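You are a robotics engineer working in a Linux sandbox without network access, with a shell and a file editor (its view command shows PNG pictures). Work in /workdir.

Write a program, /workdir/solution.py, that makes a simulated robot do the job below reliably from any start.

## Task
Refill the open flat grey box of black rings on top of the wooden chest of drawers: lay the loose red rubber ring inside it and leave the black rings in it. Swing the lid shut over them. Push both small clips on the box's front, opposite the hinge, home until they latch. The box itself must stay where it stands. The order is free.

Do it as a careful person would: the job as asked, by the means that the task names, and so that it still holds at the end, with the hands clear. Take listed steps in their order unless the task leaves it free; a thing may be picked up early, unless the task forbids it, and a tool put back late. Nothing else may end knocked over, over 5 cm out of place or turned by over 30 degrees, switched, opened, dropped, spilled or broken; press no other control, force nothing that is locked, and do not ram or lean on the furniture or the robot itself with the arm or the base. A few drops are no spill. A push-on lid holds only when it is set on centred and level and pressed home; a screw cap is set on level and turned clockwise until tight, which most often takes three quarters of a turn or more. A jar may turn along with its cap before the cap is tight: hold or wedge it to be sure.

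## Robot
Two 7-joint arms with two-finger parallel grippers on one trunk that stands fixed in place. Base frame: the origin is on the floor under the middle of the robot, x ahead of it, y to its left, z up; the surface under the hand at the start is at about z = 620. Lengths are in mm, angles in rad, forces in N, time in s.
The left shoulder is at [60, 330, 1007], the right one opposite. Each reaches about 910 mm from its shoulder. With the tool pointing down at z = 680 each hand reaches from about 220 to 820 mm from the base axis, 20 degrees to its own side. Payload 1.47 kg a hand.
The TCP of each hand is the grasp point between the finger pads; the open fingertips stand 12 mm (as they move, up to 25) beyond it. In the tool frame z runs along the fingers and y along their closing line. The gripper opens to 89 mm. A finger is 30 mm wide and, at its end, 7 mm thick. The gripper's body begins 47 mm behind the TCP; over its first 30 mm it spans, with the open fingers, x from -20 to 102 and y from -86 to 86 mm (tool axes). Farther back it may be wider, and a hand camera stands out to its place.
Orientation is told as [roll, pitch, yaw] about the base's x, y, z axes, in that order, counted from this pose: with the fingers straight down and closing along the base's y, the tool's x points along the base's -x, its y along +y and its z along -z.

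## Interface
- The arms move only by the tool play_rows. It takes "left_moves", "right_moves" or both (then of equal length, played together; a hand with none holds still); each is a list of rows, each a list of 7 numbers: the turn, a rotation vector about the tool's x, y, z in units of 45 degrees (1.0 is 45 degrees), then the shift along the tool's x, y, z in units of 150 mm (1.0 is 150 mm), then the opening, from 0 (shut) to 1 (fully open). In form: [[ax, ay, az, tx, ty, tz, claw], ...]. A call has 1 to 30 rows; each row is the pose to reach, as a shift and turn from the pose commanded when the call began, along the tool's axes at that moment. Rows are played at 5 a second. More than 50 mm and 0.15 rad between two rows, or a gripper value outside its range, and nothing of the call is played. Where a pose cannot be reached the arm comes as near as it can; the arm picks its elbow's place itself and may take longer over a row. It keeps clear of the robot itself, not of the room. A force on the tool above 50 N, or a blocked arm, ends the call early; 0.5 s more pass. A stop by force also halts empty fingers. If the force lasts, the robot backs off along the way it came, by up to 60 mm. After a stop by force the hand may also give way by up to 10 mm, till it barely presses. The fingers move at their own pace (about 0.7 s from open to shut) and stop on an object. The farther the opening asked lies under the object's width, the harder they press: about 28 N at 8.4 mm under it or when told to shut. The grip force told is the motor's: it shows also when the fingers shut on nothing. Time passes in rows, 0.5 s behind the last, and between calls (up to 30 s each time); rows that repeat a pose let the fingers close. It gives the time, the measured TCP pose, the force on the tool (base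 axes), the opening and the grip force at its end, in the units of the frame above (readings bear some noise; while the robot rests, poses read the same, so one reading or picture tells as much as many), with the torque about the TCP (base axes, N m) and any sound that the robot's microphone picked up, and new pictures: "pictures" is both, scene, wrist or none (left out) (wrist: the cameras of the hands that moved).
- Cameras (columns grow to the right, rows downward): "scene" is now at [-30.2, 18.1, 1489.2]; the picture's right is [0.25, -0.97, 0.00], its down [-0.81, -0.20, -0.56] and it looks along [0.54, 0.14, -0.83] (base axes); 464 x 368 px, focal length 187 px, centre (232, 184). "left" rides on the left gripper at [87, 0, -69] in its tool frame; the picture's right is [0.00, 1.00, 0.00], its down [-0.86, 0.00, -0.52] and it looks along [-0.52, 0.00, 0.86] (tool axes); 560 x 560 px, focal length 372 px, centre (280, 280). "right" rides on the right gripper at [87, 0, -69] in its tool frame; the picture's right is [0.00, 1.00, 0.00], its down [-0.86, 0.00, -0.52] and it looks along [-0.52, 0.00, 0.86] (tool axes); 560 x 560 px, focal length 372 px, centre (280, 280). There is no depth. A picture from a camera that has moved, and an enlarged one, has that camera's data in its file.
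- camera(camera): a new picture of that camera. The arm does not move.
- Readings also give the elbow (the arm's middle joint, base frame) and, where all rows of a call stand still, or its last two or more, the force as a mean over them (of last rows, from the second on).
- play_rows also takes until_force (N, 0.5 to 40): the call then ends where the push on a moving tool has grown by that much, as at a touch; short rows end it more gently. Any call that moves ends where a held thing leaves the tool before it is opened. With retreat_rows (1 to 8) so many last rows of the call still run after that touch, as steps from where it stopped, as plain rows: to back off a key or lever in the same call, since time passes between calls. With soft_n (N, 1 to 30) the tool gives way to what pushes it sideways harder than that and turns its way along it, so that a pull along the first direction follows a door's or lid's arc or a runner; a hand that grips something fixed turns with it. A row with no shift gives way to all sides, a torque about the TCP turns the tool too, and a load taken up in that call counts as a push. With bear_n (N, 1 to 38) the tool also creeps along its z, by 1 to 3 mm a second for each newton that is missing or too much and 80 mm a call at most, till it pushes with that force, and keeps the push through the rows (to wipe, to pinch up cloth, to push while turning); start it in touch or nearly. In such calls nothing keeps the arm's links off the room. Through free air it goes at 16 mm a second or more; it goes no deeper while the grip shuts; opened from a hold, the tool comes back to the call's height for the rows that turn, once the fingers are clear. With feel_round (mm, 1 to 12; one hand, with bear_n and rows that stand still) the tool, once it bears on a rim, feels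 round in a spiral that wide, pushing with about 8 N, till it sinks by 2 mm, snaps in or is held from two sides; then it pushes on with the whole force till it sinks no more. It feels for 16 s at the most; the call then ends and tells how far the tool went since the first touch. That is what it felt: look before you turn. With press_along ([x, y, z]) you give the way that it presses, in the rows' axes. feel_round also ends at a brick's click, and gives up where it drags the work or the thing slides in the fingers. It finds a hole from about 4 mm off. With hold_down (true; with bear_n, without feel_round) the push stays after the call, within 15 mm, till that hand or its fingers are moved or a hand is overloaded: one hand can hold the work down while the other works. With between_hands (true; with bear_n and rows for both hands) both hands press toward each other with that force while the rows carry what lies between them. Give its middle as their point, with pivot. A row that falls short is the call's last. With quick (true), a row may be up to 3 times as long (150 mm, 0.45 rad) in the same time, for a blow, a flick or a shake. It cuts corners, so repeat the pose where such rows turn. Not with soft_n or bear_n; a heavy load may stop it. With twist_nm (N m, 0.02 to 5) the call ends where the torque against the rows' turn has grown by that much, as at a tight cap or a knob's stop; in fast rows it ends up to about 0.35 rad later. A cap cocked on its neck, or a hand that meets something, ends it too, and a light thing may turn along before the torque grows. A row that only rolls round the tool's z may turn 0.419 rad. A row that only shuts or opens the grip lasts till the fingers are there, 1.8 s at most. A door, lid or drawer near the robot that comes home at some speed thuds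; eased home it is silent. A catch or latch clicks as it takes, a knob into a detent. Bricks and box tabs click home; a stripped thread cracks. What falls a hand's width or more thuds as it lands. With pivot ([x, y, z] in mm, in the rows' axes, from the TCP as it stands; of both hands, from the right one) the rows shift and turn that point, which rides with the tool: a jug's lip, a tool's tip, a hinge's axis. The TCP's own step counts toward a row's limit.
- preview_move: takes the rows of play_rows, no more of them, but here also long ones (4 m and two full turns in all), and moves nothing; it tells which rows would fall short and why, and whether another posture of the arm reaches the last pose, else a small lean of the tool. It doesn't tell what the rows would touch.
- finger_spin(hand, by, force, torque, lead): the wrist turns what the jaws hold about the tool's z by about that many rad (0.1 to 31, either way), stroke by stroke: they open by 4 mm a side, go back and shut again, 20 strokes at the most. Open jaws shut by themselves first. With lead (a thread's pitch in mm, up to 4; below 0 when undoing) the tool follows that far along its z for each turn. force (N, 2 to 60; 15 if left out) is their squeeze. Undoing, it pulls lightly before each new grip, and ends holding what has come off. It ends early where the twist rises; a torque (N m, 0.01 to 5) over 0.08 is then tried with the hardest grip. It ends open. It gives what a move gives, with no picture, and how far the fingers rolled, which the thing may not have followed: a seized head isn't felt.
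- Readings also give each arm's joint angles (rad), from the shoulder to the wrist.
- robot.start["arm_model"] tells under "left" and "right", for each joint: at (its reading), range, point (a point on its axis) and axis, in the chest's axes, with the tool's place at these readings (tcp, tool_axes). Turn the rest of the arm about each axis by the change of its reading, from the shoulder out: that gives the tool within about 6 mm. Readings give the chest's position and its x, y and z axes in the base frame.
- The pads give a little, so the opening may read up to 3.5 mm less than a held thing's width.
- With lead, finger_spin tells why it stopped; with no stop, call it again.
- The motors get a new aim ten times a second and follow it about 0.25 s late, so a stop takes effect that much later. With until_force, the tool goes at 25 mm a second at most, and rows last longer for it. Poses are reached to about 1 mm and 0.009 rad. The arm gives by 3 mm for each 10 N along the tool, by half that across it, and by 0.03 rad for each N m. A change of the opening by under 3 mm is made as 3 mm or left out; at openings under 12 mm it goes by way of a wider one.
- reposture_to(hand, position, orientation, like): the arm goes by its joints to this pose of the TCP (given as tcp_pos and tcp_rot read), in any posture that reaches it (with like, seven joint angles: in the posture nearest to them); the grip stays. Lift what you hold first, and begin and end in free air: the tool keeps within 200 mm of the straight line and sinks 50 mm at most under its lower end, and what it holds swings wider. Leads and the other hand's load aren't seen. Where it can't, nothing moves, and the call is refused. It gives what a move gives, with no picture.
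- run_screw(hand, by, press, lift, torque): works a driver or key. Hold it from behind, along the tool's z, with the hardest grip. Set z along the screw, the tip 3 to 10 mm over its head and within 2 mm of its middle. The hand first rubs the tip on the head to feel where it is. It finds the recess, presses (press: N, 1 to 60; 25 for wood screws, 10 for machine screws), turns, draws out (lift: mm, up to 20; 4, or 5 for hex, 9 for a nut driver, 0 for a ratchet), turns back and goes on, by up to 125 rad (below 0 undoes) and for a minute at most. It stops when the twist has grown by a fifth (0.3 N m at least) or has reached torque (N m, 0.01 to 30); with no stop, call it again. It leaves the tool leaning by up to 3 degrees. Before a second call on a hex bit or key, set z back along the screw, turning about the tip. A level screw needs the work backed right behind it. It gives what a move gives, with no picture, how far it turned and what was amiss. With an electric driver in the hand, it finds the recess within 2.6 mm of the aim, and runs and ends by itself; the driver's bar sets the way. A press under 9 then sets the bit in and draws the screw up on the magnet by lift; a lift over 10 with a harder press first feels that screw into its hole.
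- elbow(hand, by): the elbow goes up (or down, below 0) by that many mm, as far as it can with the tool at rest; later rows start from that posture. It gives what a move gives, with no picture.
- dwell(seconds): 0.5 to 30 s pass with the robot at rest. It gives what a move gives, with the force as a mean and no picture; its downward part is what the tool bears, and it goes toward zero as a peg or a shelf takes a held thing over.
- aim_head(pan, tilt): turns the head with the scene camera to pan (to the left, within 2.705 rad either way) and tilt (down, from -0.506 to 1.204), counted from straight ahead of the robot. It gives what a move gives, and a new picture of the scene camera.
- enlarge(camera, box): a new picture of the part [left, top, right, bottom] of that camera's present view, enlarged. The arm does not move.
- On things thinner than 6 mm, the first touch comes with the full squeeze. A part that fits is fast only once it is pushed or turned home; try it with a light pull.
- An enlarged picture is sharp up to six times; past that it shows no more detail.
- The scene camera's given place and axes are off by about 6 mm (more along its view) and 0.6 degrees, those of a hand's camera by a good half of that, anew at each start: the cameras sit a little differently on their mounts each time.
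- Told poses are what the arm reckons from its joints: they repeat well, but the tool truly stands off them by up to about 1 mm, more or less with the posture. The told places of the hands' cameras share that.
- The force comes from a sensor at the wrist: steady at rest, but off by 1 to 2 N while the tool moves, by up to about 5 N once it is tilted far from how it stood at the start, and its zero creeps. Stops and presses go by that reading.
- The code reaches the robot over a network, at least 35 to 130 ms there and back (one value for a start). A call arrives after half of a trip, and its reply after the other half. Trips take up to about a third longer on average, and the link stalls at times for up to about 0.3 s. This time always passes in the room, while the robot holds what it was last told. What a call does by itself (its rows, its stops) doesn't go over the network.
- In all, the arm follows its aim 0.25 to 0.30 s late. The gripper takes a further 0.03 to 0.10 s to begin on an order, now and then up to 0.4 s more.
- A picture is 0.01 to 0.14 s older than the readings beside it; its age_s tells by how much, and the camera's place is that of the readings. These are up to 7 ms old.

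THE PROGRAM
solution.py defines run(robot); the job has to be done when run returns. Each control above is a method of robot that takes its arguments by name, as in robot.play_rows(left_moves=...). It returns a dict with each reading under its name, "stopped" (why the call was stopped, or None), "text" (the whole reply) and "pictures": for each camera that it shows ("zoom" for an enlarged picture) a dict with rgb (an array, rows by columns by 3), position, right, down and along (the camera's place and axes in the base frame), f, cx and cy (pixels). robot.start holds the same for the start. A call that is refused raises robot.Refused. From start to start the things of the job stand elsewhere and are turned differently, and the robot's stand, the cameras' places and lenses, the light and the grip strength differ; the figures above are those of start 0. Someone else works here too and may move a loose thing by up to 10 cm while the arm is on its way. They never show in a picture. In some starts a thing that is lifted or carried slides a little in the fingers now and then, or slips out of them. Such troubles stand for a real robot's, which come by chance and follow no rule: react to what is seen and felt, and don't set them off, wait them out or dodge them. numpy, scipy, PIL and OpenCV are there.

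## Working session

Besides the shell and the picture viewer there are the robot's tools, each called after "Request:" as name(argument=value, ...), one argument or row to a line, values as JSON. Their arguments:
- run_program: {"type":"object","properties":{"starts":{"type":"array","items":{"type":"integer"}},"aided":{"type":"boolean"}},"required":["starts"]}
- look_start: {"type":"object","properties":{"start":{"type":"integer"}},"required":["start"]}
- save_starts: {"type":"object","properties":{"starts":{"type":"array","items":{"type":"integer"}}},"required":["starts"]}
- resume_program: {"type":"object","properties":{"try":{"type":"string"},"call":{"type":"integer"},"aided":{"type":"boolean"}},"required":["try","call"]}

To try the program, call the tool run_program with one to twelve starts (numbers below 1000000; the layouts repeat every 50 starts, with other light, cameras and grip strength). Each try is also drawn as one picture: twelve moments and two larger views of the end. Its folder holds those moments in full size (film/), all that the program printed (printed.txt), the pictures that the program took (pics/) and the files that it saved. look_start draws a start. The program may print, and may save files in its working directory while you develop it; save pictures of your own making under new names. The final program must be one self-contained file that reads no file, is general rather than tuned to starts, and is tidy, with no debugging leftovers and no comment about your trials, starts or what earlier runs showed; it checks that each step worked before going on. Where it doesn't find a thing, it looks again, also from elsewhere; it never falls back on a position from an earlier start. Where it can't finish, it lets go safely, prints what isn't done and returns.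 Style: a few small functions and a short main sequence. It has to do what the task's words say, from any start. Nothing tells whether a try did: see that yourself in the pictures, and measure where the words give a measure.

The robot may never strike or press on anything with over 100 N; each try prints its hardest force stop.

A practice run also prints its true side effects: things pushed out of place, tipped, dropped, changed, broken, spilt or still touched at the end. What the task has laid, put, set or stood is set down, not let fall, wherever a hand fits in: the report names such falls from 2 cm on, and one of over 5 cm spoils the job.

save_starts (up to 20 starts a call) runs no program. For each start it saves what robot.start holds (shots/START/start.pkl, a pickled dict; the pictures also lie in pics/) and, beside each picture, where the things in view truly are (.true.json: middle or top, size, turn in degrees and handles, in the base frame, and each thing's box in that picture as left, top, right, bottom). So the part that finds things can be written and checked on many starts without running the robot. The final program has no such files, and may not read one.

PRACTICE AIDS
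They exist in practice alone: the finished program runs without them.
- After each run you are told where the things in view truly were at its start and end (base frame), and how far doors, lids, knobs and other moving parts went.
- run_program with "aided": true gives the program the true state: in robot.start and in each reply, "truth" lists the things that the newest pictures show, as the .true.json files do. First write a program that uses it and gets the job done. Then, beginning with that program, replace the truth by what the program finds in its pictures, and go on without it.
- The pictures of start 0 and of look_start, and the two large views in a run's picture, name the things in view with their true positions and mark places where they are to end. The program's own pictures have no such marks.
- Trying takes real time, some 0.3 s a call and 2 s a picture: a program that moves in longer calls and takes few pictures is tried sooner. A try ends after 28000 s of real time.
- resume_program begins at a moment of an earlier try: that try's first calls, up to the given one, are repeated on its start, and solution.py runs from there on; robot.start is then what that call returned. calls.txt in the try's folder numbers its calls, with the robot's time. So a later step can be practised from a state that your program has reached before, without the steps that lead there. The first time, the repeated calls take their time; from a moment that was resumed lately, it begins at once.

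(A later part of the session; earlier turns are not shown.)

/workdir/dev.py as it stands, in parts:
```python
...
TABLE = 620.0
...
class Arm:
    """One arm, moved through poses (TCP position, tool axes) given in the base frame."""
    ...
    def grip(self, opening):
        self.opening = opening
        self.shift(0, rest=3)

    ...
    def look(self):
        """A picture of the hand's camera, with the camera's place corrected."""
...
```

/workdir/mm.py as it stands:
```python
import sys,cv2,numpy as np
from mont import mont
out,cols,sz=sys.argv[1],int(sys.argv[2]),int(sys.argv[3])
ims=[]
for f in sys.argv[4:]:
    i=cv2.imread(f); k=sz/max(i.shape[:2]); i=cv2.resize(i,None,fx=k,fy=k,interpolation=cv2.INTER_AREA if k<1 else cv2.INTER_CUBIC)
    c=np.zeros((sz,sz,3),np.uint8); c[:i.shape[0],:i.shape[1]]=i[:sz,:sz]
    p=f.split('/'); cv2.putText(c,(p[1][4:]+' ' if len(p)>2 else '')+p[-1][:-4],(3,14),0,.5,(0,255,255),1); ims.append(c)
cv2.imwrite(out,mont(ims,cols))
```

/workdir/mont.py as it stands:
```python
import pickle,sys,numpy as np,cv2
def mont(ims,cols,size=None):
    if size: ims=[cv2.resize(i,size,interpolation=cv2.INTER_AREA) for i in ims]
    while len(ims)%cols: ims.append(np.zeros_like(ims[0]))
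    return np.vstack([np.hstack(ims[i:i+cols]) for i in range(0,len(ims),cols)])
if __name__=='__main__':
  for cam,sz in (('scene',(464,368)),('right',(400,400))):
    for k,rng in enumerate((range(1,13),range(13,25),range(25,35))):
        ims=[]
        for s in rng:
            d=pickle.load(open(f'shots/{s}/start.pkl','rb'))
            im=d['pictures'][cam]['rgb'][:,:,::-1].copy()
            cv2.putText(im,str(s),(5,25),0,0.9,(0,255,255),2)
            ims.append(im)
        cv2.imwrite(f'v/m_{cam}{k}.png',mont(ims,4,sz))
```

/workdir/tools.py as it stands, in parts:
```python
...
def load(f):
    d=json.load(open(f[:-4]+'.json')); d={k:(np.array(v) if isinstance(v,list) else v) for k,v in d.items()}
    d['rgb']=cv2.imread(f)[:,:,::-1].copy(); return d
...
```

```bash
cd /workdir && sed -n 30,38p runs/032_start29/dbg.txt | cut -c1-250; ls runs/032_start29/pics/*.png; python3 - <<'E'
import json,glob
f=sorted(glob.glob('/workdir/shots/29/pics/*scene*true.json'))[0]
d=json.load(open(f))
for t in (d if isinstance(d,list) else d.get('things',d)):
    if 'seal' in t['name']: print({k:v for k,v in t.items() if k!='box'})
E
```

```text
  36.4 r play<shift<grip<pick_up                  tip [ 5.645e+02 -3.475e+02  1.000e-01] F [ 0.1 -0.1  0.2] w 42.8/1.2 q [ 0.4  0.8 -0.4  2.   0.6  0.4 -0.6] 
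  37.7 r play<pick_up<refill<run                  tip [ 564.4 -347.3    2.2] F [ 0.   0.  -0.2] w 42.3/0.1 q [ 0.4  0.8 -0.4  2.   0.6  0.4 -0.6] 
  40.0 r play<shift<grip<pick_up                  tip [ 565.  -347.5    2.6] F [-0.7 -0.2  2.7] w 25.2/10.3 q [ 0.4  0.8 -0.4  2.   0.6  0.4 -0.6] 
  41.5 r play<shift<pick_up<refill                tip [ 564.8 -347.7   13.7] F [ 0.  -0.1  0.1] w 25.2/9.6 q [ 0.4  0.8 -0.4  2.   0.6  0.4 -0.6] 
  47.7 r play<refill<run<<module>                 tip [ 633.4 -122.7   51.4] F [-0.5  0.1  0.2] w 25.2/10.3 q [ 0.7  0.9 -0.4  1.6  0.5  0.7 -0.1] 
  50.6 r play<shift<set_down<refill               tip [ 633.9 -123.2    5.3] F [-0.4  0.   0.6] w 24.9/11.8 q [ 0.6  1.  -0.4  1.5  0.5  0.7 -0.1] stopped in row 11 (right hand): the force on the tool changed by as much as was asked; the commanded po
  51.6 r play<shift<set_down<refill               tip [ 634.1 -123.1    7.4] F [-0.5  0.   0. ] w 24.9/12.0 q [ 0.6  1.  -0.4  1.5  0.5  0.7 -0.1] 
  52.5 r play<shift<grip<set_down                 tip [ 633.9 -123.5    7.9] F [-0.2 -0.3  0. ] w 47.6/2.9 q [ 0.6  1.  -0.4  1.5  0.5  0.7 -0.1] stopped in row 1 (right hand): the force on the tool passed its limit at 50 N (the readings are from aft
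  54.3 r play<shift<set_down<refill               tip [ 633.3 -123.1   47.9] F [-0.6  0.   0.2] w 58.0/0.0 q [ 0.7  0.9 -0.4  1.6  0.5  0.7 -0.1]  stops so far: 1, the hardest at 50 N
runs/032_start29/pics/000_left.png
runs/032_start29/pics/000_right.png
runs/032_start29/pics/000_scene.png
runs/032_start29/pics/006_right.png
runs/032_start29/pics/008_right.png
runs/032_start29/pics/012_right.png
runs/032_start29/pics/015_right.png
runs/032_start29/pics/033_right.png
runs/032_start29/pics/036_right.png
runs/032_start29/pics/051_right.png
runs/032_start29/pics/080_right.png
runs/032_start29/pics/104_right.png
{'name': 'silicone seal', 'centre': [565.0, -348.0, 623.0], 'size': [47.0, 44.0, 6.0], 'yaw': -42.0, 'tilt': 0, 'foot_top_z': [620.0, 626.0]}
{'name': 'seal box', 'centre': [647.0, -97.0, 640.0], 'size': [240.0, 310.0, 40.0], 'yaw': -121.0, 'tilt': 0, 'foot_top_z': [620.0, 660.0]}
{'name': 'seal box lid', 'centre': [847.0, -216.0, 803.0], 'handles': [[888.0, -240.0, 953.0]], 'moves': 'turns', 'axis': [0.51, 0.86, 0.0], 'pivot': [783.0, -178.0, 660.0], 'now': 110.0, 'shut_open': [0.0, 110.0]}
{'name': 'seal box left clip', 'centre': [528.0, 43.0, 664.0], 'handles': [[523.0, 46.0, 674.0]], 'moves': 'turns', 'axis': [-0.51, -0.86, 0.0], 'pivot': [540.0, 36.0, 642.0], 'now': 30.0, 'shut_open': [0.0, 80.0]}
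{'name': 'seal box right clip', 'centre': [467.0, -60.0, 664.0], 'handles': [[461.0, -57.0, 674.0]], 'moves': 'turns', 'axis': [-0.51, -0.86, 0.0], 'pivot': [478.0, -67.0, 642.0], 'now': 30.0, 'shut_open': [0.0, 80.0]}
```

```bash
cd /workdir && python3 - <<'E'
import json,glob,numpy as np,cv2
from PIL import Image
import dev
def load(p):
    j=json.load(open(p[:-4]+'.json'))
    return j
j=load('runs/032_start29/pics/033_right.png'); print(j)
for f in sorted(glob.glob('/workdir/shots/29/pics/*true.json')):
    d=json.load(open(f))
    for t in (d if isinstance(d,list) else d.get('things',d)):
        if 'shaft' in t['name']: print({k:v for k,v in t.items() if k!='box'})
E
python3 mm.py /tmp/a.png 2 560 runs/032_start29/pics/006_right.png runs/032_start29/pics/033_right.png
```

```text
{'position': [648.0, -95.2, 1050.5], 'right': [0.3694, -0.9293, 0.0018], 'down': [-0.9221, -0.3662, 0.1252], 'along': [-0.1157, -0.0479, -0.9922], 'f': 371.7, 'cx': 280.0, 'cy': 280.0, 'age_s': 0.024}
```

View /tmp/a.png

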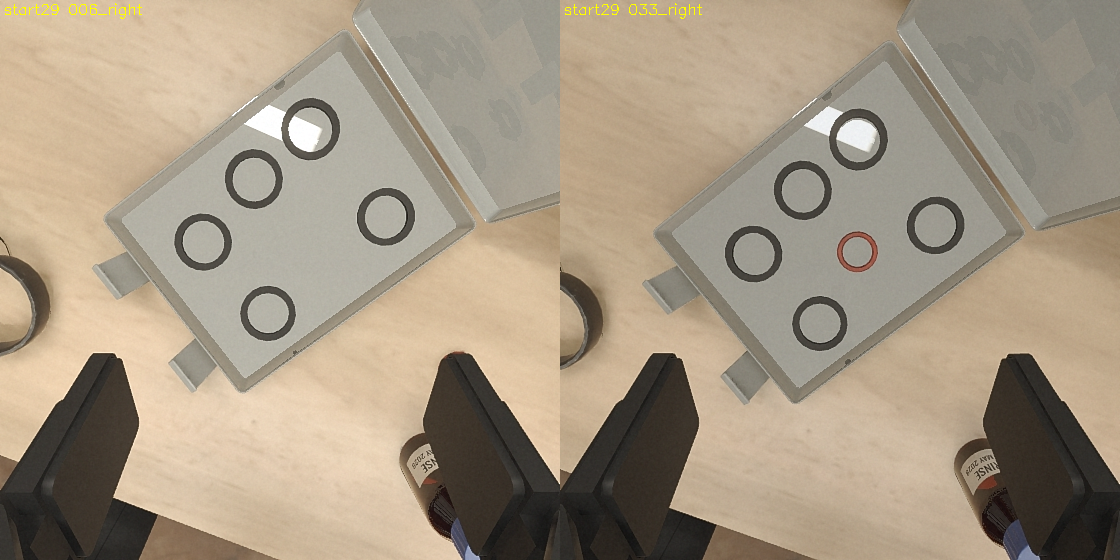

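```bash
cd /workdir && ls runs/032_start29; sed -n 26,33p runs/032_start29/calls.txt; grep -l "passed its limit" runs/*/dbg.txt | head -30; grep -h "passed its limit" runs/*/dbg.txt | awk '{print $3}' | sort | uniq -c; grep -ho "hardest at [0-9]* N" runs/*/dbg.txt | sort | uniq -c
```

```text
calls.txt
dbg.txt
film
film.png
pics
plan00.png
printed.txt
solution.py
26 65.1 s play_rows
27 65.2 s camera
28 67.5 s reposture_to
29 69.9 s play_rows
30 73.9 s play_rows
31 80.6 s play_rows
32 85.8 s play_rows
33 87.9 s play_rows
runs/018_start12/dbg.txt
runs/018_start14/dbg.txt
runs/018_start18/dbg.txt
runs/032_start29/dbg.txt
      3 play<pick_up<refill<run
      1 play<shift<grip<set_down
    255 hardest at 50 N
```

```bash
cd /workdir && sed -n 14,24p runs/032_start29/calls.txt; cp dev.py solution.py; cat >> solution.py <<'E'


def run(robot):
    arm = Arm(robot, "right")
    arm.opening = 22.0
    for o in (30, 36, 40, 44, 48, 52, 58):
        arm.grip(float(o))
        print(o, arm.width, arm.force, arm.reply["right_grasp_force"], arm.reply["stopped"], arm.tip[2] - TABLE)
        if o in (30, 44, 48): arm.look()
E
```

```text
14 36.4 s play_rows
15 37.7 s play_rows
16 40.0 s play_rows
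17 41.5 s play_rows
18 47.7 s play_rows
19 50.6 s play_rows
20 51.6 s play_rows
21 52.5 s play_rows
22 54.3 s play_rows
23 56.5 s play_rows
24 58.6 s play_rows
```

Request:
resume_program(
  try="032_start29",
  call=20,
  aided=false,
)

```text
start 29: the program ran to its end; ended at 62 s after 10 calls; force stops 1, the hardest at 50 N; side effects: none; picture: runs/033_start29/film.png
truly, at the start (base frame, mm): silicone seal middle [565.0, -348.0, 623.0], turned -42.0 degrees; seal box middle [647.0, -97.0, 640.0], turned -121.0 degrees; seal box lid middle [847.0, -216.0, 803.0], turned to 110.0 degrees (shut 0.0, open 110.0); seal box left clip middle [528.0, 43.0, 664.0], turned to 30.0 degrees (shut 0.0, open 80.0); seal box right clip middle [467.0, -60.0, 664.0], turned to 30.0 degrees (shut 0.0, open 80.0); cap middle [450.0, -364.0, 749.0], turned 140.0 degrees
truly, at the end (base frame, mm): silicone seal middle [635.0, -122.0, 626.0], turned -37.0 degrees; seal box middle [647.0, -97.0, 640.0], turned -121.0 degrees; seal box lid middle [847.0, -216.0, 803.0], turned to 110.0 degrees (shut 0.0, open 110.0); seal box left clip middle [528.0, 43.0, 664.0], turned to 30.0 degrees (shut 0.0, open 80.0); seal box right clip middle [467.0, -60.0, 664.0], turned to 30.0 degrees (shut 0.0, open 80.0); shaft seal middle [675.0, -42.0, 626.0], turned -118.0 degrees; shaft seal middle [694.0, -193.0, 626.0], turned -128.0 degrees; shaft seal middle [542.0, -114.0, 626.0], turned -123.0 degrees; shaft seal middle [589.0, -16.0, 626.0], turned -117.0 degrees; shaft seal middle [748.0, -78.0, 626.0], turned -125.0 degrees; top sheet stock chest drawer middle [541.0, -80.0, 532.0], slid to 0.0 (shut 0.0, open 613.0); second sheet stock chest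 drawer middle [541.0, -80.0, 431.0], slid to 0.0 (shut 0.0, open 613.0); reagent bottle middle [450.0, -364.0, 688.0], turned 140.0 degrees; third sheet stock chest drawer middle [541.0, -80.0, 330.0], slid to 0.0 (shut 0.0, open 613.0); ear defenders middle [450.0, 205.0, 661.0], turned 160.0 degrees; hex key set middle [870.0, -450.0, 634.0], turned 90.0 degrees
truly, parts that move: seal box lid turns from 0 (shut) to 110 (open) degrees: 110 at the start, 110 to 110 on the way, 110 at the end; seal box left clip turns from 0 (shut) to 80 (open) degrees: 30 at the start, 30 to 30 on the way, 30 at the end; seal box right clip turns from 0 (shut) to 80 (open) degrees: 30 at the start, 30 to 30 on the way, 30 at the end; top sheet stock chest drawer slides from 0 (shut) to 613 (open) mm: 0 at the start, 0 to 0 on the way, 0 at the end; second sheet stock chest drawer slides from 0 (shut) to 613 (open) mm: 0 at the start, 0 to 0 on the way, 0 at the end; third sheet stock chest drawer slides from 0 (shut) to 613 (open) mm: 0 at the start, 0 to 0 on the way, 0 at the end
30 30.0 [0.5 0.6 3.2] 0.1 stopped in row 1 (right hand): the force on the tool passed its limit at 50 N (the readings are from after the stop); the commanded pose is now the measured one 9.80011999986391
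36 36.1 [-0.2  0.4 -0.2] 0.0 None 9.90004799998394
40 40.0 [-0.1  0.2  0. ] 0.1 None 9.90004799998394
44 44.0 [ 0.  -0.1  0.2] 0.1 None 9.90004799998394
48 47.9 [-0.1  0.2  0.2] 0.0 None 9.90004799998394
52 52.1 [-0.1  0.   0. ] 0.0 None 9.90004799998394
58 58.0 [-0.1 -0.2  0. ] 0.1 None 9.90004799998394
```

```bash
cd /workdir && cp dev.py solution.py; cat >> solution.py <<'E'


def run(robot):
    arm = Arm(robot, "right")
    arm.opening = 22.0
    print(arm.tip[2] - TABLE, arm.force)
    arm.grip(58.0)
    print(arm.width, arm.force, arm.reply["right_grasp_force"], arm.reply["stopped"], arm.tip[2] - TABLE)
E
```

```text
(no output)
```

Request:
resume_program(
  try="032_start29",
  call=19,
  aided=false,
)

```text
start 29: the program ran to its end; ended at 52 s after 1 calls; force stops 0; side effects: none; picture: runs/034_start29/film.png
truly, at the start (base frame, mm): silicone seal middle [565.0, -348.0, 623.0], turned -42.0 degrees; seal box middle [647.0, -97.0, 640.0], turned -121.0 degrees; seal box lid middle [847.0, -216.0, 803.0], turned to 110.0 degrees (shut 0.0, open 110.0); seal box left clip middle [528.0, 43.0, 664.0], turned to 30.0 degrees (shut 0.0, open 80.0); seal box right clip middle [467.0, -60.0, 664.0], turned to 30.0 degrees (shut 0.0, open 80.0); cap middle [450.0, -364.0, 749.0], turned 140.0 degrees
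truly, at the end (base frame, mm): silicone seal middle [635.0, -123.0, 626.0], turned -39.0 degrees; seal box middle [647.0, -97.0, 640.0], turned -121.0 degrees; seal box lid middle [847.0, -216.0, 803.0], turned to 110.0 degrees (shut 0.0, open 110.0); seal box left clip middle [528.0, 43.0, 664.0], turned to 30.0 degrees (shut 0.0, open 80.0); seal box right clip middle [467.0, -60.0, 664.0], turned to 30.0 degrees (shut 0.0, open 80.0); shaft seal middle [675.0, -42.0, 626.0], turned -118.0 degrees; shaft seal middle [694.0, -193.0, 626.0], turned -128.0 degrees; shaft seal middle [542.0, -114.0, 626.0], turned -123.0 degrees; shaft seal middle [589.0, -16.0, 626.0], turned -117.0 degrees; shaft seal middle [748.0, -78.0, 626.0], turned -125.0 degrees; top sheet stock chest drawer middle [541.0, -80.0, 532.0], slid to 0.0 (shut 0.0, open 613.0); second sheet stock chest drawer middle [541.0, -80.0, 431.0], slid to 0.0 (shut 0.0, open 613.0); reagent bottle middle [450.0, -364.0, 688.0], turned 140.0 degrees; third sheet stock chest drawer middle [541.0, -80.0, 330.0], slid to 0.0 (shut 0.0, open 613.0); ear defenders middle [450.0, 205.0, 661.0], turned 160.0 degrees; hex key set middle [870.0, -450.0, 634.0], turned 90.0 degrees
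truly, parts that move: seal box lid turns from 0 (shut) to 110 (open) degrees: 110 at the start, 110 to 110 on the way, 110 at the end; seal box left clip turns from 0 (shut) to 80 (open) degrees: 30 at the start, 30 to 30 on the way, 30 at the end; seal box right clip turns from 0 (shut) to 80 (open) degrees: 30 at the start, 30 to 30 on the way, 30 at the end; top sheet stock chest drawer slides from 0 (shut) to 613 (open) mm: 0 at the start, 0 to 0 on the way, 0 at the end; second sheet stock chest drawer slides from 0 (shut) to 613 (open) mm: 0 at the start, 0 to 0 on the way, 0 at the end; third sheet stock chest drawer slides from 0 (shut) to 613 (open) mm: 0 at the start, 0 to 0 on the way, 0 at the end
5.400107999918987 [-0.4  0.   0.6]
58.0 [0.  0.  0.1] 0.0 None 5.400107999918987
```

```bash
cd /workdir && grep -n -A7 "^def set_down" dev.py && grep -n "tip it over" dev.py && grep -n "1.5 \* UP" dev_old1.py; grep -h -A2 "set_down<refill.*stopped in row.*changed" runs/032_start*/dbg.txt | grep "changed" | grep -o "tip \[.*\] w [0-9./]*"
```

```text
496:def set_down(arm):
497-    """Lower the ring until it touches, and let go."""
498-    arm.shift(UP * (TABLE - 12 - arm.tip[2]), step=5, until_force=3)
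499-    arm.shift(1.5 * UP)
500-    arm.grip(58.0)
501-    arm.shift(40 * UP, step=10)
502-
503-
490:    if not lies_flat and not holding(arm):      # it stands edgewise between the jaws: tip it over
476:    arm.shift(1.5 * UP)
tip [634.1 -96.1   4.7] F [ 0.3 -0.1  0.1] w 24.7/10.5
tip [ 610.3 -113.2    5.9] F [-0.2  0.2 -0.2] w 26.0/8.9
tip [631.9  51.5   4.2] F [-0.2 -0.4  0.3] w 25.9/11.8
tip [632.   17.7   4.5] F [ 0.3 -0.3  0.4] w 25.5/11.5
tip [603.1 -27.5   4.3] F [-0.1 -0.5  0.4] w 24.9/10.8
tip [ 633.9 -123.2    5.3] F [-0.4  0.   0.6] w 24.9/11.8
tip [633.7 -36.6   5.3] F [0.  0.3 0.8] w 26.0/9.8
tip [586.3  20.9   4.9] F [0.1 0.1 0.2] w 24.8/9.7
tip [632.  -89.5   5.2] F [0.  0.4 0.7] w 24.8/11.1
tip [599.  -25.4   4.8] F [0.  0.1 0.7] w 25.8/12.2
```

```bash
cd /workdir && sed -i '/^    arm.shift(1.5 \* UP)$/d' dev.py && grep -n -A5 "^def set_down" dev.py && cp dev.py solution.py
```

```text
496:def set_down(arm):
497-    """Lower the ring until it touches, and let go."""
498-    arm.shift(UP * (TABLE - 12 - arm.tip[2]), step=5, until_force=3)
499-    arm.grip(58.0)
500-    arm.shift(40 * UP, step=10)
501-
```

Request:
run_program(
  starts=[2,10,11,23,25,27,28,33,3,20,50,79],
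  aided=false,
)

```text
start 2: the program ran to its end; ended at 58 s after 25 calls; force stops 0; side effects: bank b stock on the floor; bank b stock was dropped, not set down; picture: runs/035_start2/film.png
truly, at the start (base frame, mm): silicone seal middle [278.0, -317.0, 623.0], turned 92.0 degrees; seal box middle [666.0, -25.0, 640.0], turned -125.0 degrees; seal box lid middle [850.0, -153.0, 807.0], turned to 106.4 degrees (shut 0.0, open 110.0); seal box left clip middle [558.0, 123.0, 664.0], turned to 30.0 degrees (shut 0.0, open 80.0); seal box right clip middle [490.0, 25.0, 664.0], turned to 30.0 degrees (shut 0.0, open 80.0); cap middle [379.0, -270.0, 749.0], turned 140.0 degrees
truly, at the end (base frame, mm): seal box middle [666.0, -25.0, 640.0], turned -125.0 degrees; seal box lid middle [850.0, -153.0, 807.0], turned to 106.4 degrees (shut 0.0, open 110.0); seal box left clip middle [558.0, 123.0, 664.0], turned to 30.0 degrees (shut 0.0, open 80.0); seal box right clip middle [490.0, 25.0, 664.0], turned to 30.0 degrees (shut 0.0, open 80.0); cap middle [319.0, -400.0, 749.0], turned 90.0 degrees; cap middle [379.0, -270.0, 749.0], turned 140.0 degrees; sample bottle middle [319.0, -400.0, 688.0], turned 90.0 degrees; ear defenders middle [379.0, 300.0, 661.0], turned 160.0 degrees; reagent bottle middle [379.0, -270.0, 688.0], turned 140.0 degrees
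truly, parts that move: seal box lid turns from 0 (shut) to 110 (open) degrees: 106.4 at the start, 106.4 to 106.4 on the way, 106.4 at the end; seal box left clip turns from 0 (shut) to 80 (open) degrees: 30 at the start, 30 to 30 on the way, 30 at the end; seal box right clip turns from 0 (shut) to 80 (open) degrees: 30 at the start, 30 to 30 on the way, 30 at the end; top sheet stock chest drawer slides from 0 (shut) to 613 (open) mm: 0 at the start, 0 to 0 on the way, 0 at the end; second sheet stock chest drawer slides from 0 (shut) to 613 (open) mm: 0 at the start, 0 to 0 on the way, 0 at the end
Stopped: row 1 steps farther than a row can; nothing moved. Not done: lay the ring in the box, shut the lid, latch the right clip, latch the left clip.

start 10: the program ran to its end; ended at 185 s after 86 calls; force stops 0; side effects: none; picture: runs/035_start10/film.png
truly, at the start (base frame, mm): silicone seal middle [314.0, -374.0, 623.0], turned 147.0 degrees; seal box middle [647.0, -64.0, 640.0], turned -121.0 degrees; seal box lid middle [847.0, -183.0, 803.0], turned to 110.0 degrees (shut 0.0, open 110.0); seal box left clip middle [528.0, 76.0, 664.0], turned to 30.0 degrees (shut 0.0, open 80.0); seal box right clip middle [467.0, -27.0, 664.0], turned to 30.0 degrees (shut 0.0, open 80.0)
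truly, at the end (base frame, mm): seal box middle [647.0, -63.0, 640.0], turned -121.0 degrees; seal box lid middle [647.0, -63.0, 681.0], turned to -0.0 degrees (shut 0.0, open 110.0); seal box left clip middle [540.0, 71.0, 668.0], turned to 0.0 degrees (shut 0.0, open 80.0); seal box right clip middle [478.0, -32.0, 668.0], turned to 0.0 degrees (shut 0.0, open 80.0); cap middle [390.0, -461.0, 749.0], turned 90.0 degrees; cap middle [450.0, -331.0, 749.0], turned 140.0 degrees; sample bottle middle [390.0, -461.0, 688.0], turned 90.0 degrees; reagent bottle middle [450.0, -331.0, 688.0], turned 140.0 degrees
truly, parts that move: seal box lid turns from 0 (shut) to 110 (open) degrees: 110 at the start, -0 to 110 on the way, -0 at the end; seal box left clip turns from 0 (shut) to 80 (open) degrees: 30 at the start, -0 to 30.1 on the way, 0 at the end; seal box right clip turns from 0 (shut) to 80 (open) degrees: 30 at the start, -0 to 30.1 on the way, 0 at the end; top sheet stock chest drawer slides from 0 (shut) to 613 (open) mm: 0 at the start, 0 to 0 on the way, 0 at the end; second sheet stock chest drawer slides from 0 (shut) to 613 (open) mm: 0 at the start, 0 to 0 on the way, 0 at the end; third sheet stock chest drawer slides from 0 (shut) to 613 (open) mm: 0 at the start, 0 to 0 on the way, 0 at the end; counting scale pan slides from -3 (shut) to 14 (open) mm: 0 at the start, 0 to 0 on the way, 0 at the end

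start 11: the program ran to its end; ended at 184 s after 83 calls; force stops 0; side effects: none; picture: runs/035_start11/film.png
truly, at the start (base frame, mm): silicone seal middle [354.0, 47.0, 623.0], turned -122.0 degrees; seal box middle [619.0, 0.0, 640.0], turned -120.0 degrees; seal box lid middle [821.0, -116.0, 803.0], turned to 110.0 degrees (shut 0.0, open 110.0); seal box left clip middle [499.0, 139.0, 664.0], turned to 30.0 degrees (shut 0.0, open 80.0); seal box right clip middle [439.0, 35.0, 664.0], turned to 30.0 degrees (shut 0.0, open 80.0); cap middle [419.0, -270.0, 749.0], turned 140.0 degrees
truly, at the end (base frame, mm): silicone seal middle [606.0, -26.0, 626.0], turned -121.0 degrees; seal box middle [620.0, 2.0, 640.0], turned -120.0 degrees; seal box lid middle [620.0, 2.0, 681.0], turned to -0.0 degrees (shut 0.0, open 110.0); seal box left clip middle [511.0, 134.0, 668.0], turned to 0.0 degrees (shut 0.0, open 80.0); seal box right clip middle [451.0, 31.0, 668.0], turned to 0.0 degrees (shut 0.0, open 80.0); cap middle [359.0, -400.0, 749.0], turned 90.0 degrees; cap middle [419.0, -270.0, 749.0], turned 140.0 degrees; sample bottle middle [359.0, -400.0, 688.0], turned 90.0 degrees; reagent bottle middle [419.0, -270.0, 688.0], turned 140.0 degrees; ear defenders middle [419.0, 300.0, 661.0], turned 160.0 degrees
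truly, parts that move: seal box lid turns from 0 (shut) to 110 (open) degrees: 110 at the start, -0 to 110 on the way, -0 at the end; seal box left clip turns from 0 (shut) to 80 (open) degrees: 30 at the start, -0 to 30.1 on the way, 0 at the end; seal box right clip turns from 0 (shut) to 80 (open) degrees: 30 at the start, 0 to 30.1 on the way, 0 at the end; top sheet stock chest drawer slides from 0 (shut) to 613 (open) mm: 0 at the start, 0 to 0 on the way, 0 at the end; second sheet stock chest drawer slides from 0 (shut) to 613 (open) mm: 0 at the start, 0 to 0 on the way, 0 at the end; third sheet stock chest drawer slides from 0 (shut) to 613 (open) mm: 0 at the start, 0 to 0 on the way, 0 at the end; counting scale pan slides from -3 (shut) to 14 (open) mm: 0 at the start, 0 to 0 on the way, 0 at the end; battery charger switch turns from 0 (shut) to 90 (open) degrees: 0 at the start, 0 to 0 on the way, 0 at the end

start 23: the program ran to its end; ended at 184 s after 84 calls; force stops 0; side effects: none; picture: runs/035_start23/film.png
truly, at the start (base frame, mm): silicone seal middle [337.0, 6.0, 623.0], turned 91.0 degrees; seal box middle [697.0, 12.0, 640.0], turned -121.0 degrees; seal box lid middle [897.0, -107.0, 803.0], turned to 110.0 degrees (shut 0.0, open 110.0); seal box left clip middle [578.0, 152.0, 664.0], turned to 30.0 degrees (shut 0.0, open 80.0); seal box right clip middle [517.0, 49.0, 664.0], turned to 30.0 degrees (shut 0.0, open 80.0); cap middle [500.0, -255.0, 749.0], turned 140.0 degrees
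truly, at the end (base frame, mm): silicone seal middle [687.0, -16.0, 626.0], turned 96.0 degrees; seal box middle [697.0, 14.0, 640.0], turned -121.0 degrees; seal box lid middle [697.0, 14.0, 681.0], turned to -0.0 degrees (shut 0.0, open 110.0); seal box left clip middle [591.0, 148.0, 668.0], turned to 0.0 degrees (shut 0.0, open 80.0); seal box right clip middle [529.0, 45.0, 668.0], turned to 0.0 degrees (shut 0.0, open 80.0); cap middle [440.0, -385.0, 749.0], turned 90.0 degrees; cap middle [500.0, -255.0, 749.0], turned 140.0 degrees; sample bottle middle [440.0, -385.0, 688.0], turned 90.0 degrees
truly, parts that move: seal box lid turns from 0 (shut) to 110 (open) degrees: 110 at the start, -0 to 110 on the way, -0 at the end; seal box left clip turns from 0 (shut) to 80 (open) degrees: 30 at the start, -0 to 30.1 on the way, 0 at the end; seal box right clip turns from 0 (shut) to 80 (open) degrees: 30 at the start, 0 to 30.1 on the way, 0 at the end; top sheet stock chest drawer slides from 0 (shut) to 613 (open) mm: 0 at the start, 0 to 0 on the way, 0 at the end; second sheet stock chest drawer slides from 0 (shut) to 613 (open) mm: 0 at the start, 0 to 0 on the way, 0 at the end; third sheet stock chest drawer slides from 0 (shut) to 613 (open) mm: 0 at the start, 0 to 0 on the way, 0 at the end; battery charger switch turns from 0 (shut) to 90 (open) degrees: 0 at the start, 0 to 0 on the way, 0 at the end

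start 25: the program ran to its end; ended at 182 s after 83 calls; force stops 0; side effects: none; picture: runs/035_start25/film.png
truly, at the start (base frame, mm): silicone seal middle [268.0, -96.0, 623.0], turned 91.0 degrees; seal box middle [647.0, -34.0, 640.0], turned -121.0 degrees; seal box lid middle [847.0, -153.0, 803.0], turned to 110.0 degrees (shut 0.0, open 110.0); seal box left clip middle [528.0, 106.0, 664.0], turned to 30.0 degrees (shut 0.0, open 80.0); seal box right clip middle [467.0, 3.0, 664.0], turned to 30.0 degrees (shut 0.0, open 80.0); cap middle [450.0, -301.0, 749.0], turned 140.0 degrees
truly, at the end (base frame, mm): silicone seal middle [630.0, -61.0, 626.0], turned 96.0 degrees; seal box middle [647.0, -33.0, 640.0], turned -121.0 degrees; seal box lid middle [647.0, -33.0, 681.0], turned to -0.0 degrees (shut 0.0, open 110.0); seal box left clip middle [540.0, 101.0, 668.0], turned to 0.0 degrees (shut 0.0, open 80.0); seal box right clip middle [478.0, -3.0, 668.0], turned to 0.0 degrees (shut 0.0, open 80.0); cap middle [390.0, -431.0, 749.0], turned 90.0 degrees; cap middle [450.0, -301.0, 749.0], turned 140.0 degrees; sample bottle middle [390.0, -431.0, 688.0], turned 90.0 degrees; reagent bottle middle [450.0, -301.0, 688.0], turned 140.0 degrees
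truly, parts that move: seal box lid turns from 0 (shut) to 110 (open) degrees: 110 at the start, -0 to 110 on the way, -0 at the end; seal box left clip turns from 0 (shut) to 80 (open) degrees: 30 at the start, -0 to 30.1 on the way, 0 at the end; seal box right clip turns from 0 (shut) to 80 (open) degrees: 30 at the start, -0 to 30.1 on the way, 0 at the end; top sheet stock chest drawer slides from 0 (shut) to 613 (open) mm: 0 at the start, 0 to 0 on the way, 0 at the end; second sheet stock chest drawer slides from 0 (shut) to 613 (open) mm: 0 at the start, 0 to 0 on the way, 0 at the end; third sheet stock chest drawer slides from 0 (shut) to 613 (open) mm: 0 at the start, 0 to 0 on the way, 0 at the end; counting scale pan slides from -3 (shut) to 14 (open) mm: 0 at the start, 0 to 0 on the way, 0 at the end; battery charger switch turns from 0 (shut) to 90 (open) degrees: 0 at the start, 0 to 0 on the way, 0 at the end

start 27: the program ran to its end; ended at 197 s after 88 calls; force stops 0; side effects: none; picture: runs/035_start27/film.png
truly, at the start (base frame, mm): silicone seal middle [320.0, -15.0, 623.0], turned -173.0 degrees; seal box middle [556.0, -50.0, 640.0], turned -120.0 degrees; seal box lid middle [758.0, -166.0, 803.0], turned to 110.0 degrees (shut 0.0, open 110.0); seal box left clip middle [436.0, 89.0, 664.0], turned to 30.0 degrees (shut 0.0, open 80.0); seal box right clip middle [376.0, -15.0, 664.0], turned to 30.0 degrees (shut 0.0, open 80.0)
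truly, at the end (base frame, mm): silicone seal middle [540.0, -78.0, 626.0], turned 178.0 degrees; seal box middle [554.0, -49.0, 640.0], turned -120.0 degrees; seal box lid middle [554.0, -49.0, 681.0], turned to -0.0 degrees (shut 0.0, open 110.0); seal box left clip middle [445.0, 84.0, 668.0], turned to 0.0 degrees (shut 0.0, open 80.0); seal box right clip middle [385.0, -19.0, 668.0], turned to 0.0 degrees (shut 0.0, open 80.0); cap middle [296.0, -450.0, 749.0], turned 90.0 degrees; cap middle [356.0, -320.0, 749.0], turned 140.0 degrees; sample bottle middle [296.0, -450.0, 688.0], turned 90.0 degrees; reagent bottle middle [356.0, -320.0, 688.0], turned 140.0 degrees
truly, parts that move: seal box lid turns from 0 (shut) to 110 (open) degrees: 110 at the start, -0 to 110 on the way, -0 at the end; seal box left clip turns from 0 (shut) to 80 (open) degrees: 30 at the start, -0 to 30.1 on the way, 0 at the end; seal box right clip turns from 0 (shut) to 80 (open) degrees: 30 at the start, -0 to 30.1 on the way, 0 at the end; top sheet stock chest drawer slides from 0 (shut) to 613 (open) mm: 0 at the start, 0 to 0 on the way, 0 at the end; second sheet stock chest drawer slides from 0 (shut) to 613 (open) mm: 0 at the start, 0 to 0 on the way, 0 at the end; third sheet stock chest drawer slides from 0 (shut) to 613 (open) mm: 0 at the start, 0 to 0 on the way, 0 at the end; battery charger switch turns from 0 (shut) to 90 (open) degrees: 0 at the start, 0 to 0 on the way, 0 at the end; counting scale pan slides from -3 (shut) to 14 (open) mm: 0 at the start, 0 to 0 on the way, 0 at the end

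start 28: the program ran to its end; ended at 225 s after 101 calls; force stops 0; side effects: none; picture: runs/035_start28/film.png
truly, at the start (base frame, mm): silicone seal middle [357.0, -364.0, 623.0], turned -78.0 degrees; seal box middle [647.0, -95.0, 640.0], turned -121.0 degrees; seal box lid middle [847.0, -214.0, 803.0], turned to 110.0 degrees (shut 0.0, open 110.0); seal box left clip middle [528.0, 45.0, 664.0], turned to 30.0 degrees (shut 0.0, open 80.0); seal box right clip middle [467.0, -58.0, 664.0], turned to 30.0 degrees (shut 0.0, open 80.0)
truly, at the end (base frame, mm): seal box middle [647.0, -94.0, 640.0], turned -121.0 degrees; seal box lid middle [647.0, -94.0, 681.0], turned to -0.0 degrees (shut 0.0, open 110.0); seal box left clip middle [540.0, 39.0, 668.0], turned to 0.0 degrees (shut 0.0, open 80.0); seal box right clip middle [478.0, -64.0, 668.0], turned to 0.0 degrees (shut 0.0, open 80.0); cap middle [390.0, -492.0, 749.0], turned 90.0 degrees; cap middle [450.0, -362.0, 749.0], turned 140.0 degrees; sample bottle middle [390.0, -492.0, 688.0], turned 90.0 degrees; reagent bottle middle [450.0, -362.0, 688.0], turned 140.0 degrees
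truly, parts that move: seal box lid turns from 0 (shut) to 110 (open) degrees: 110 at the start, -0 to 110 on the way, -0 at the end; seal box left clip turns from 0 (shut) to 80 (open) degrees: 30 at the start, -0 to 30.1 on the way, 0 at the end; seal box right clip turns from 0 (shut) to 80 (open) degrees: 30 at the start, -0 to 30.1 on the way, 0 at the end; top sheet stock chest drawer slides from 0 (shut) to 613 (open) mm: 0 at the start, 0 to 0 on the way, 0 at the end; second sheet stock chest drawer slides from 0 (shut) to 613 (open) mm: 0 at the start, 0 to 0 on the way, 0 at the end; third sheet stock chest drawer slides from 0 (shut) to 613 (open) mm: 0 at the start, 0 to 0 on the way, 0 at the end; counting scale pan slides from -3 (shut) to 14 (open) mm: 0 at the start, 0 to 0 on the way, 0 at the end

start 33: the program ran to its end; ended at 185 s after 83 calls; force stops 0; side effects: none; picture: runs/035_start33/film.png
truly, at the start (base frame, mm): silicone seal middle [314.0, -381.0, 623.0], turned -3.0 degrees; seal box middle [647.0, -49.0, 640.0], turned -121.0 degrees; seal box lid middle [847.0, -168.0, 803.0], turned to 110.0 degrees (shut 0.0, open 110.0); seal box left clip middle [528.0, 91.0, 664.0], turned to 30.0 degrees (shut 0.0, open 80.0); seal box right clip middle [467.0, -12.0, 664.0], turned to 30.0 degrees (shut 0.0, open 80.0); cap middle [450.0, -316.0, 749.0], turned 140.0 degrees; cap middle [390.0, -446.0, 749.0], turned 90.0 degrees
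truly, at the end (base frame, mm): seal box middle [647.0, -48.0, 640.0], turned -121.0 degrees; seal box lid middle [647.0, -48.0, 681.0], turned to -0.0 degrees (shut 0.0, open 110.0); seal box left clip middle [539.0, 85.0, 668.0], turned to 0.0 degrees (shut 0.0, open 80.0); seal box right clip middle [478.0, -18.0, 668.0], turned to 0.0 degrees (shut 0.0, open 80.0); cap middle [390.0, -446.0, 749.0], turned 90.0 degrees; cap middle [450.0, -316.0, 749.0], turned 140.0 degrees; sample bottle middle [390.0, -446.0, 688.0], turned 90.0 degrees; reagent bottle middle [450.0, -316.0, 688.0], turned 140.0 degrees
truly, parts that move: seal box lid turns from 0 (shut) to 110 (open) degrees: 110 at the start, -0 to 110 on the way, -0 at the end; seal box left clip turns from 0 (shut) to 80 (open) degrees: 30 at the start, 0 to 30.1 on the way, 0 at the end; seal box right clip turns from 0 (shut) to 80 (open) degrees: 30 at the start, -0 to 30.1 on the way, 0 at the end; top sheet stock chest drawer slides from 0 (shut) to 613 (open) mm: 0 at the start, 0 to 0 on the way, 0 at the end; second sheet stock chest drawer slides from 0 (shut) to 613 (open) mm: 0 at the start, 0 to 0 on the way, 0 at the end; third sheet stock chest drawer slides from 0 (shut) to 613 (open) mm: 0 at the start, 0 to 0 on the way, 0 at the end; counting scale pan slides from -3 (shut) to 14 (open) mm: 0 at the start, 0 to 0 on the way, 0 at the end; battery charger switch turns from 0 (shut) to 90 (open) degrees: 0 at the start, 0 to 0 on the way, 0 at the end

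start 3: the program ran to its end; ended at 184 s after 84 calls; force stops 0; side effects: none; picture: runs/035_start3/film.png
truly, at the start (base frame, mm): silicone seal middle [429.0, -312.0, 623.0], turned 166.0 degrees; seal box middle [604.0, -53.0, 640.0], turned -122.0 degrees; seal box lid middle [802.0, -176.0, 803.0], turned to 110.0 degrees (shut 0.0, open 110.0); seal box left clip middle [489.0, 90.0, 664.0], turned to 30.0 degrees (shut 0.0, open 80.0); seal box right clip middle [425.0, -12.0, 664.0], turned to 30.0 degrees (shut 0.0, open 80.0); cap middle [335.0, -270.0, 749.0], turned 140.0 degrees
truly, at the end (base frame, mm): silicone seal middle [590.0, -75.0, 626.0], turned 160.0 degrees; seal box middle [604.0, -51.0, 640.0], turned -122.0 degrees; seal box lid middle [604.0, -51.0, 681.0], turned to -0.0 degrees (shut 0.0, open 110.0); seal box left clip middle [500.0, 85.0, 668.0], turned to 0.0 degrees (shut 0.0, open 80.0); seal box right clip middle [436.0, -16.0, 668.0], turned to 0.0 degrees (shut 0.0, open 80.0); cap middle [275.0, -400.0, 749.0], turned 90.0 degrees; cap middle [335.0, -270.0, 749.0], turned 140.0 degrees; sample bottle middle [275.0, -400.0, 688.0], turned 90.0 degrees; ear defenders middle [335.0, 300.0, 661.0], turned 160.0 degrees; reagent bottle middle [335.0, -270.0, 688.0], turned 140.0 degrees
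truly, parts that move: seal box lid turns from 0 (shut) to 110 (open) degrees: 110 at the start, -0 to 110 on the way, -0 at the end; seal box left clip turns from 0 (shut) to 80 (open) degrees: 30 at the start, -0 to 30.1 on the way, 0 at the end; seal box right clip turns from 0 (shut) to 80 (open) degrees: 30 at the start, -0 to 30.1 on the way, 0 at the end; top sheet stock chest drawer slides from 0 (shut) to 613 (open) mm: 0 at the start, 0 to 0 on the way, 0 at the end; second sheet stock chest drawer slides from 0 (shut) to 613 (open) mm: 0 at the start, 0 to 0 on the way, 0 at the end; third sheet stock chest drawer slides from 0 (shut) to 613 (open) mm: 0 at the start, 0 to 0 on the way, 0 at the end

start 20: the program ran to its end; ended at 185 s after 81 calls; force stops 0; side effects: none; picture: runs/035_start20/film.png
truly, at the start (base frame, mm): silicone seal middle [593.0, -382.0, 623.0], turned -56.0 degrees; seal box middle [697.0, -70.0, 640.0], turned -121.0 degrees; seal box lid middle [897.0, -189.0, 803.0], turned to 110.0 degrees (shut 0.0, open 110.0); seal box left clip middle [578.0, 70.0, 664.0], turned to 30.0 degrees (shut 0.0, open 80.0); seal box right clip middle [517.0, -33.0, 664.0], turned to 30.0 degrees (shut 0.0, open 80.0); cap middle [500.0, -337.0, 749.0], turned 140.0 degrees
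truly, at the end (base frame, mm): seal box middle [697.0, -69.0, 640.0], turned -121.0 degrees; seal box lid middle [697.0, -69.0, 681.0], turned to -0.0 degrees (shut 0.0, open 110.0); seal box left clip middle [590.0, 65.0, 668.0], turned to 0.0 degrees (shut 0.0, open 80.0); seal box right clip middle [529.0, -38.0, 668.0], turned to 0.0 degrees (shut 0.0, open 80.0); cap middle [440.0, -467.0, 749.0], turned 90.0 degrees; cap middle [500.0, -337.0, 749.0], turned 140.0 degrees; sample bottle middle [440.0, -467.0, 688.0], turned 90.0 degrees; reagent bottle middle [500.0, -337.0, 688.0], turned 140.0 degrees
truly, parts that move: seal box lid turns from 0 (shut) to 110 (open) degrees: 110 at the start, -0 to 110 on the way, -0 at the end; seal box left clip turns from 0 (shut) to 80 (open) degrees: 30 at the start, -0 to 30.1 on the way, 0 at the end; seal box right clip turns from 0 (shut) to 80 (open) degrees: 30 at the start, 0 to 30.1 on the way, 0 at the end; top sheet stock chest drawer slides from 0 (shut) to 613 (open) mm: 0 at the start, 0 to 0 on the way, 0 at the end; top cutter cabinet drawer slides from 0 (shut) to 315 (open) mm: 0 at the start, 0 to 0 on the way, 0 at the end; second sheet stock chest drawer slides from 0 (shut) to 613 (open) mm: 0 at the start, 0 to 0 on the way, 0 at the end; third sheet stock chest drawer slides from 0 (shut) to 613 (open) mm: 0 at the start, 0 to 0 on the way, 0 at the end; counting scale pan slides from -3 (shut) to 14 (open) mm: 0 at the start, 0 to 0 on the way, 0 at the end

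start 50: the program ran to its end; ended at 187 s after 86 calls; force stops 0; side effects: none; picture: runs/035_start50/film.png
truly, at the start (base frame, mm): silicone seal middle [292.0, -11.0, 623.0], turned 85.0 degrees; seal box middle [682.0, 183.0, 640.0], turned -114.0 degrees; seal box lid middle [876.0, 96.0, 812.0], turned to 102.1 degrees (shut 0.0, open 110.0); seal box left clip middle [548.0, 308.0, 664.0], turned to 30.0 degrees (shut 0.0, open 80.0); seal box right clip middle [499.0, 199.0, 664.0], turned to 30.0 degrees (shut 0.0, open 80.0)
truly, at the end (base frame, mm): silicone seal middle [677.0, 154.0, 626.0], turned 85.0 degrees; seal box middle [684.0, 184.0, 640.0], turned -115.0 degrees; seal box lid middle [684.0, 184.0, 681.0], turned to -0.0 degrees (shut 0.0, open 110.0); seal box left clip middle [563.0, 305.0, 668.0], turned to 0.0 degrees (shut 0.0, open 80.0); seal box right clip middle [513.0, 196.0, 668.0], turned to 0.0 degrees (shut 0.0, open 80.0); cap middle [328.0, -350.0, 749.0], turned 90.0 degrees; cap middle [388.0, -220.0, 749.0], turned 140.0 degrees; sample bottle middle [328.0, -350.0, 688.0], turned 90.0 degrees; ear defenders middle [388.0, 350.0, 661.0], turned 160.0 degrees
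truly, parts that move: seal box lid turns from 0 (shut) to 110 (open) degrees: 102.1 at the start, -0 to 102.1 on the way, -0 at the end; seal box left clip turns from 0 (shut) to 80 (open) degrees: 30 at the start, 0 to 30.1 on the way, 0 at the end; seal box right clip turns from 0 (shut) to 80 (open) degrees: 30 at the start, 0 to 30.1 on the way, 0 at the end; top sheet stock chest drawer slides from 0 (shut) to 613 (open) mm: 0 at the start, 0 to 0 on the way, 0 at the end; second sheet stock chest drawer slides from 0 (shut) to 613 (open) mm: 0 at the start, 0 to 0 on the way, 0 at the end; third sheet stock chest drawer slides from 0 (shut) to 613 (open) mm: 0 at the start, 0 to 0 on the way, 0 at the end; counting scale pan slides from -3 (shut) to 14 (open) mm: 0 at the start, 0 to 0 on the way, 0 at the end; bearing packer lid turns from 0 (shut) to 100 (open) degrees: -0 at the start, -0 to -0 on the way, -0 at the end

start 79: the program ran to its end; ended at 180 s after 82 calls; force stops 0; side effects: none; picture: runs/035_start79/film.png
truly, at the start (base frame, mm): silicone seal middle [565.0, -348.0, 623.0], turned -42.0 degrees; seal box middle [647.0, -97.0, 640.0], turned -121.0 degrees; seal box lid middle [847.0, -216.0, 803.0], turned to 110.0 degrees (shut 0.0, open 110.0); seal box left clip middle [528.0, 43.0, 664.0], turned to 30.0 degrees (shut 0.0, open 80.0); seal box right clip middle [467.0, -60.0, 664.0], turned to 30.0 degrees (shut 0.0, open 80.0)
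truly, at the end (base frame, mm): silicone seal middle [635.0, -121.0, 626.0], turned -41.0 degrees; seal box middle [647.0, -94.0, 640.0], turned -121.0 degrees; seal box lid middle [647.0, -94.0, 681.0], turned to -0.0 degrees (shut 0.0, open 110.0); seal box left clip middle [542.0, 40.0, 668.0], turned to 0.0 degrees (shut 0.0, open 80.0); seal box right clip middle [479.0, -62.0, 668.0], turned to 0.0 degrees (shut 0.0, open 80.0); cap middle [450.0, -364.0, 749.0], turned 140.0 degrees; cap middle [390.0, -494.0, 749.0], turned 90.0 degrees; reagent bottle middle [450.0, -364.0, 688.0], turned 140.0 degrees; sample bottle middle [390.0, -494.0, 688.0], turned 90.0 degrees
truly, parts that move: seal box lid turns from 0 (shut) to 110 (open) degrees: 110 at the start, -0 to 110 on the way, -0 at the end; seal box left clip turns from 0 (shut) to 80 (open) degrees: 30 at the start, 0 to 30.1 on the way, 0 at the end; seal box right clip turns from 0 (shut) to 80 (open) degrees: 30 at the start, -0 to 30.1 on the way, 0 at the end; top sheet stock chest drawer slides from 0 (shut) to 613 (open) mm: 0 at the start, 0 to 0 on the way, 0 at the end; second sheet stock chest drawer slides from 0 (shut) to 613 (open) mm: 0 at the start, 0 to 0 on the way, 0 at the end; third sheet stock chest drawer slides from 0 (shut) to 613 (open) mm: 0 at the start, 0 to 0 on the way, 0 at the end; counting scale pan slides from -3 (shut) to 14 (open) mm: 0 at the start, 0 to 0 on the way, 0 at the end
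```

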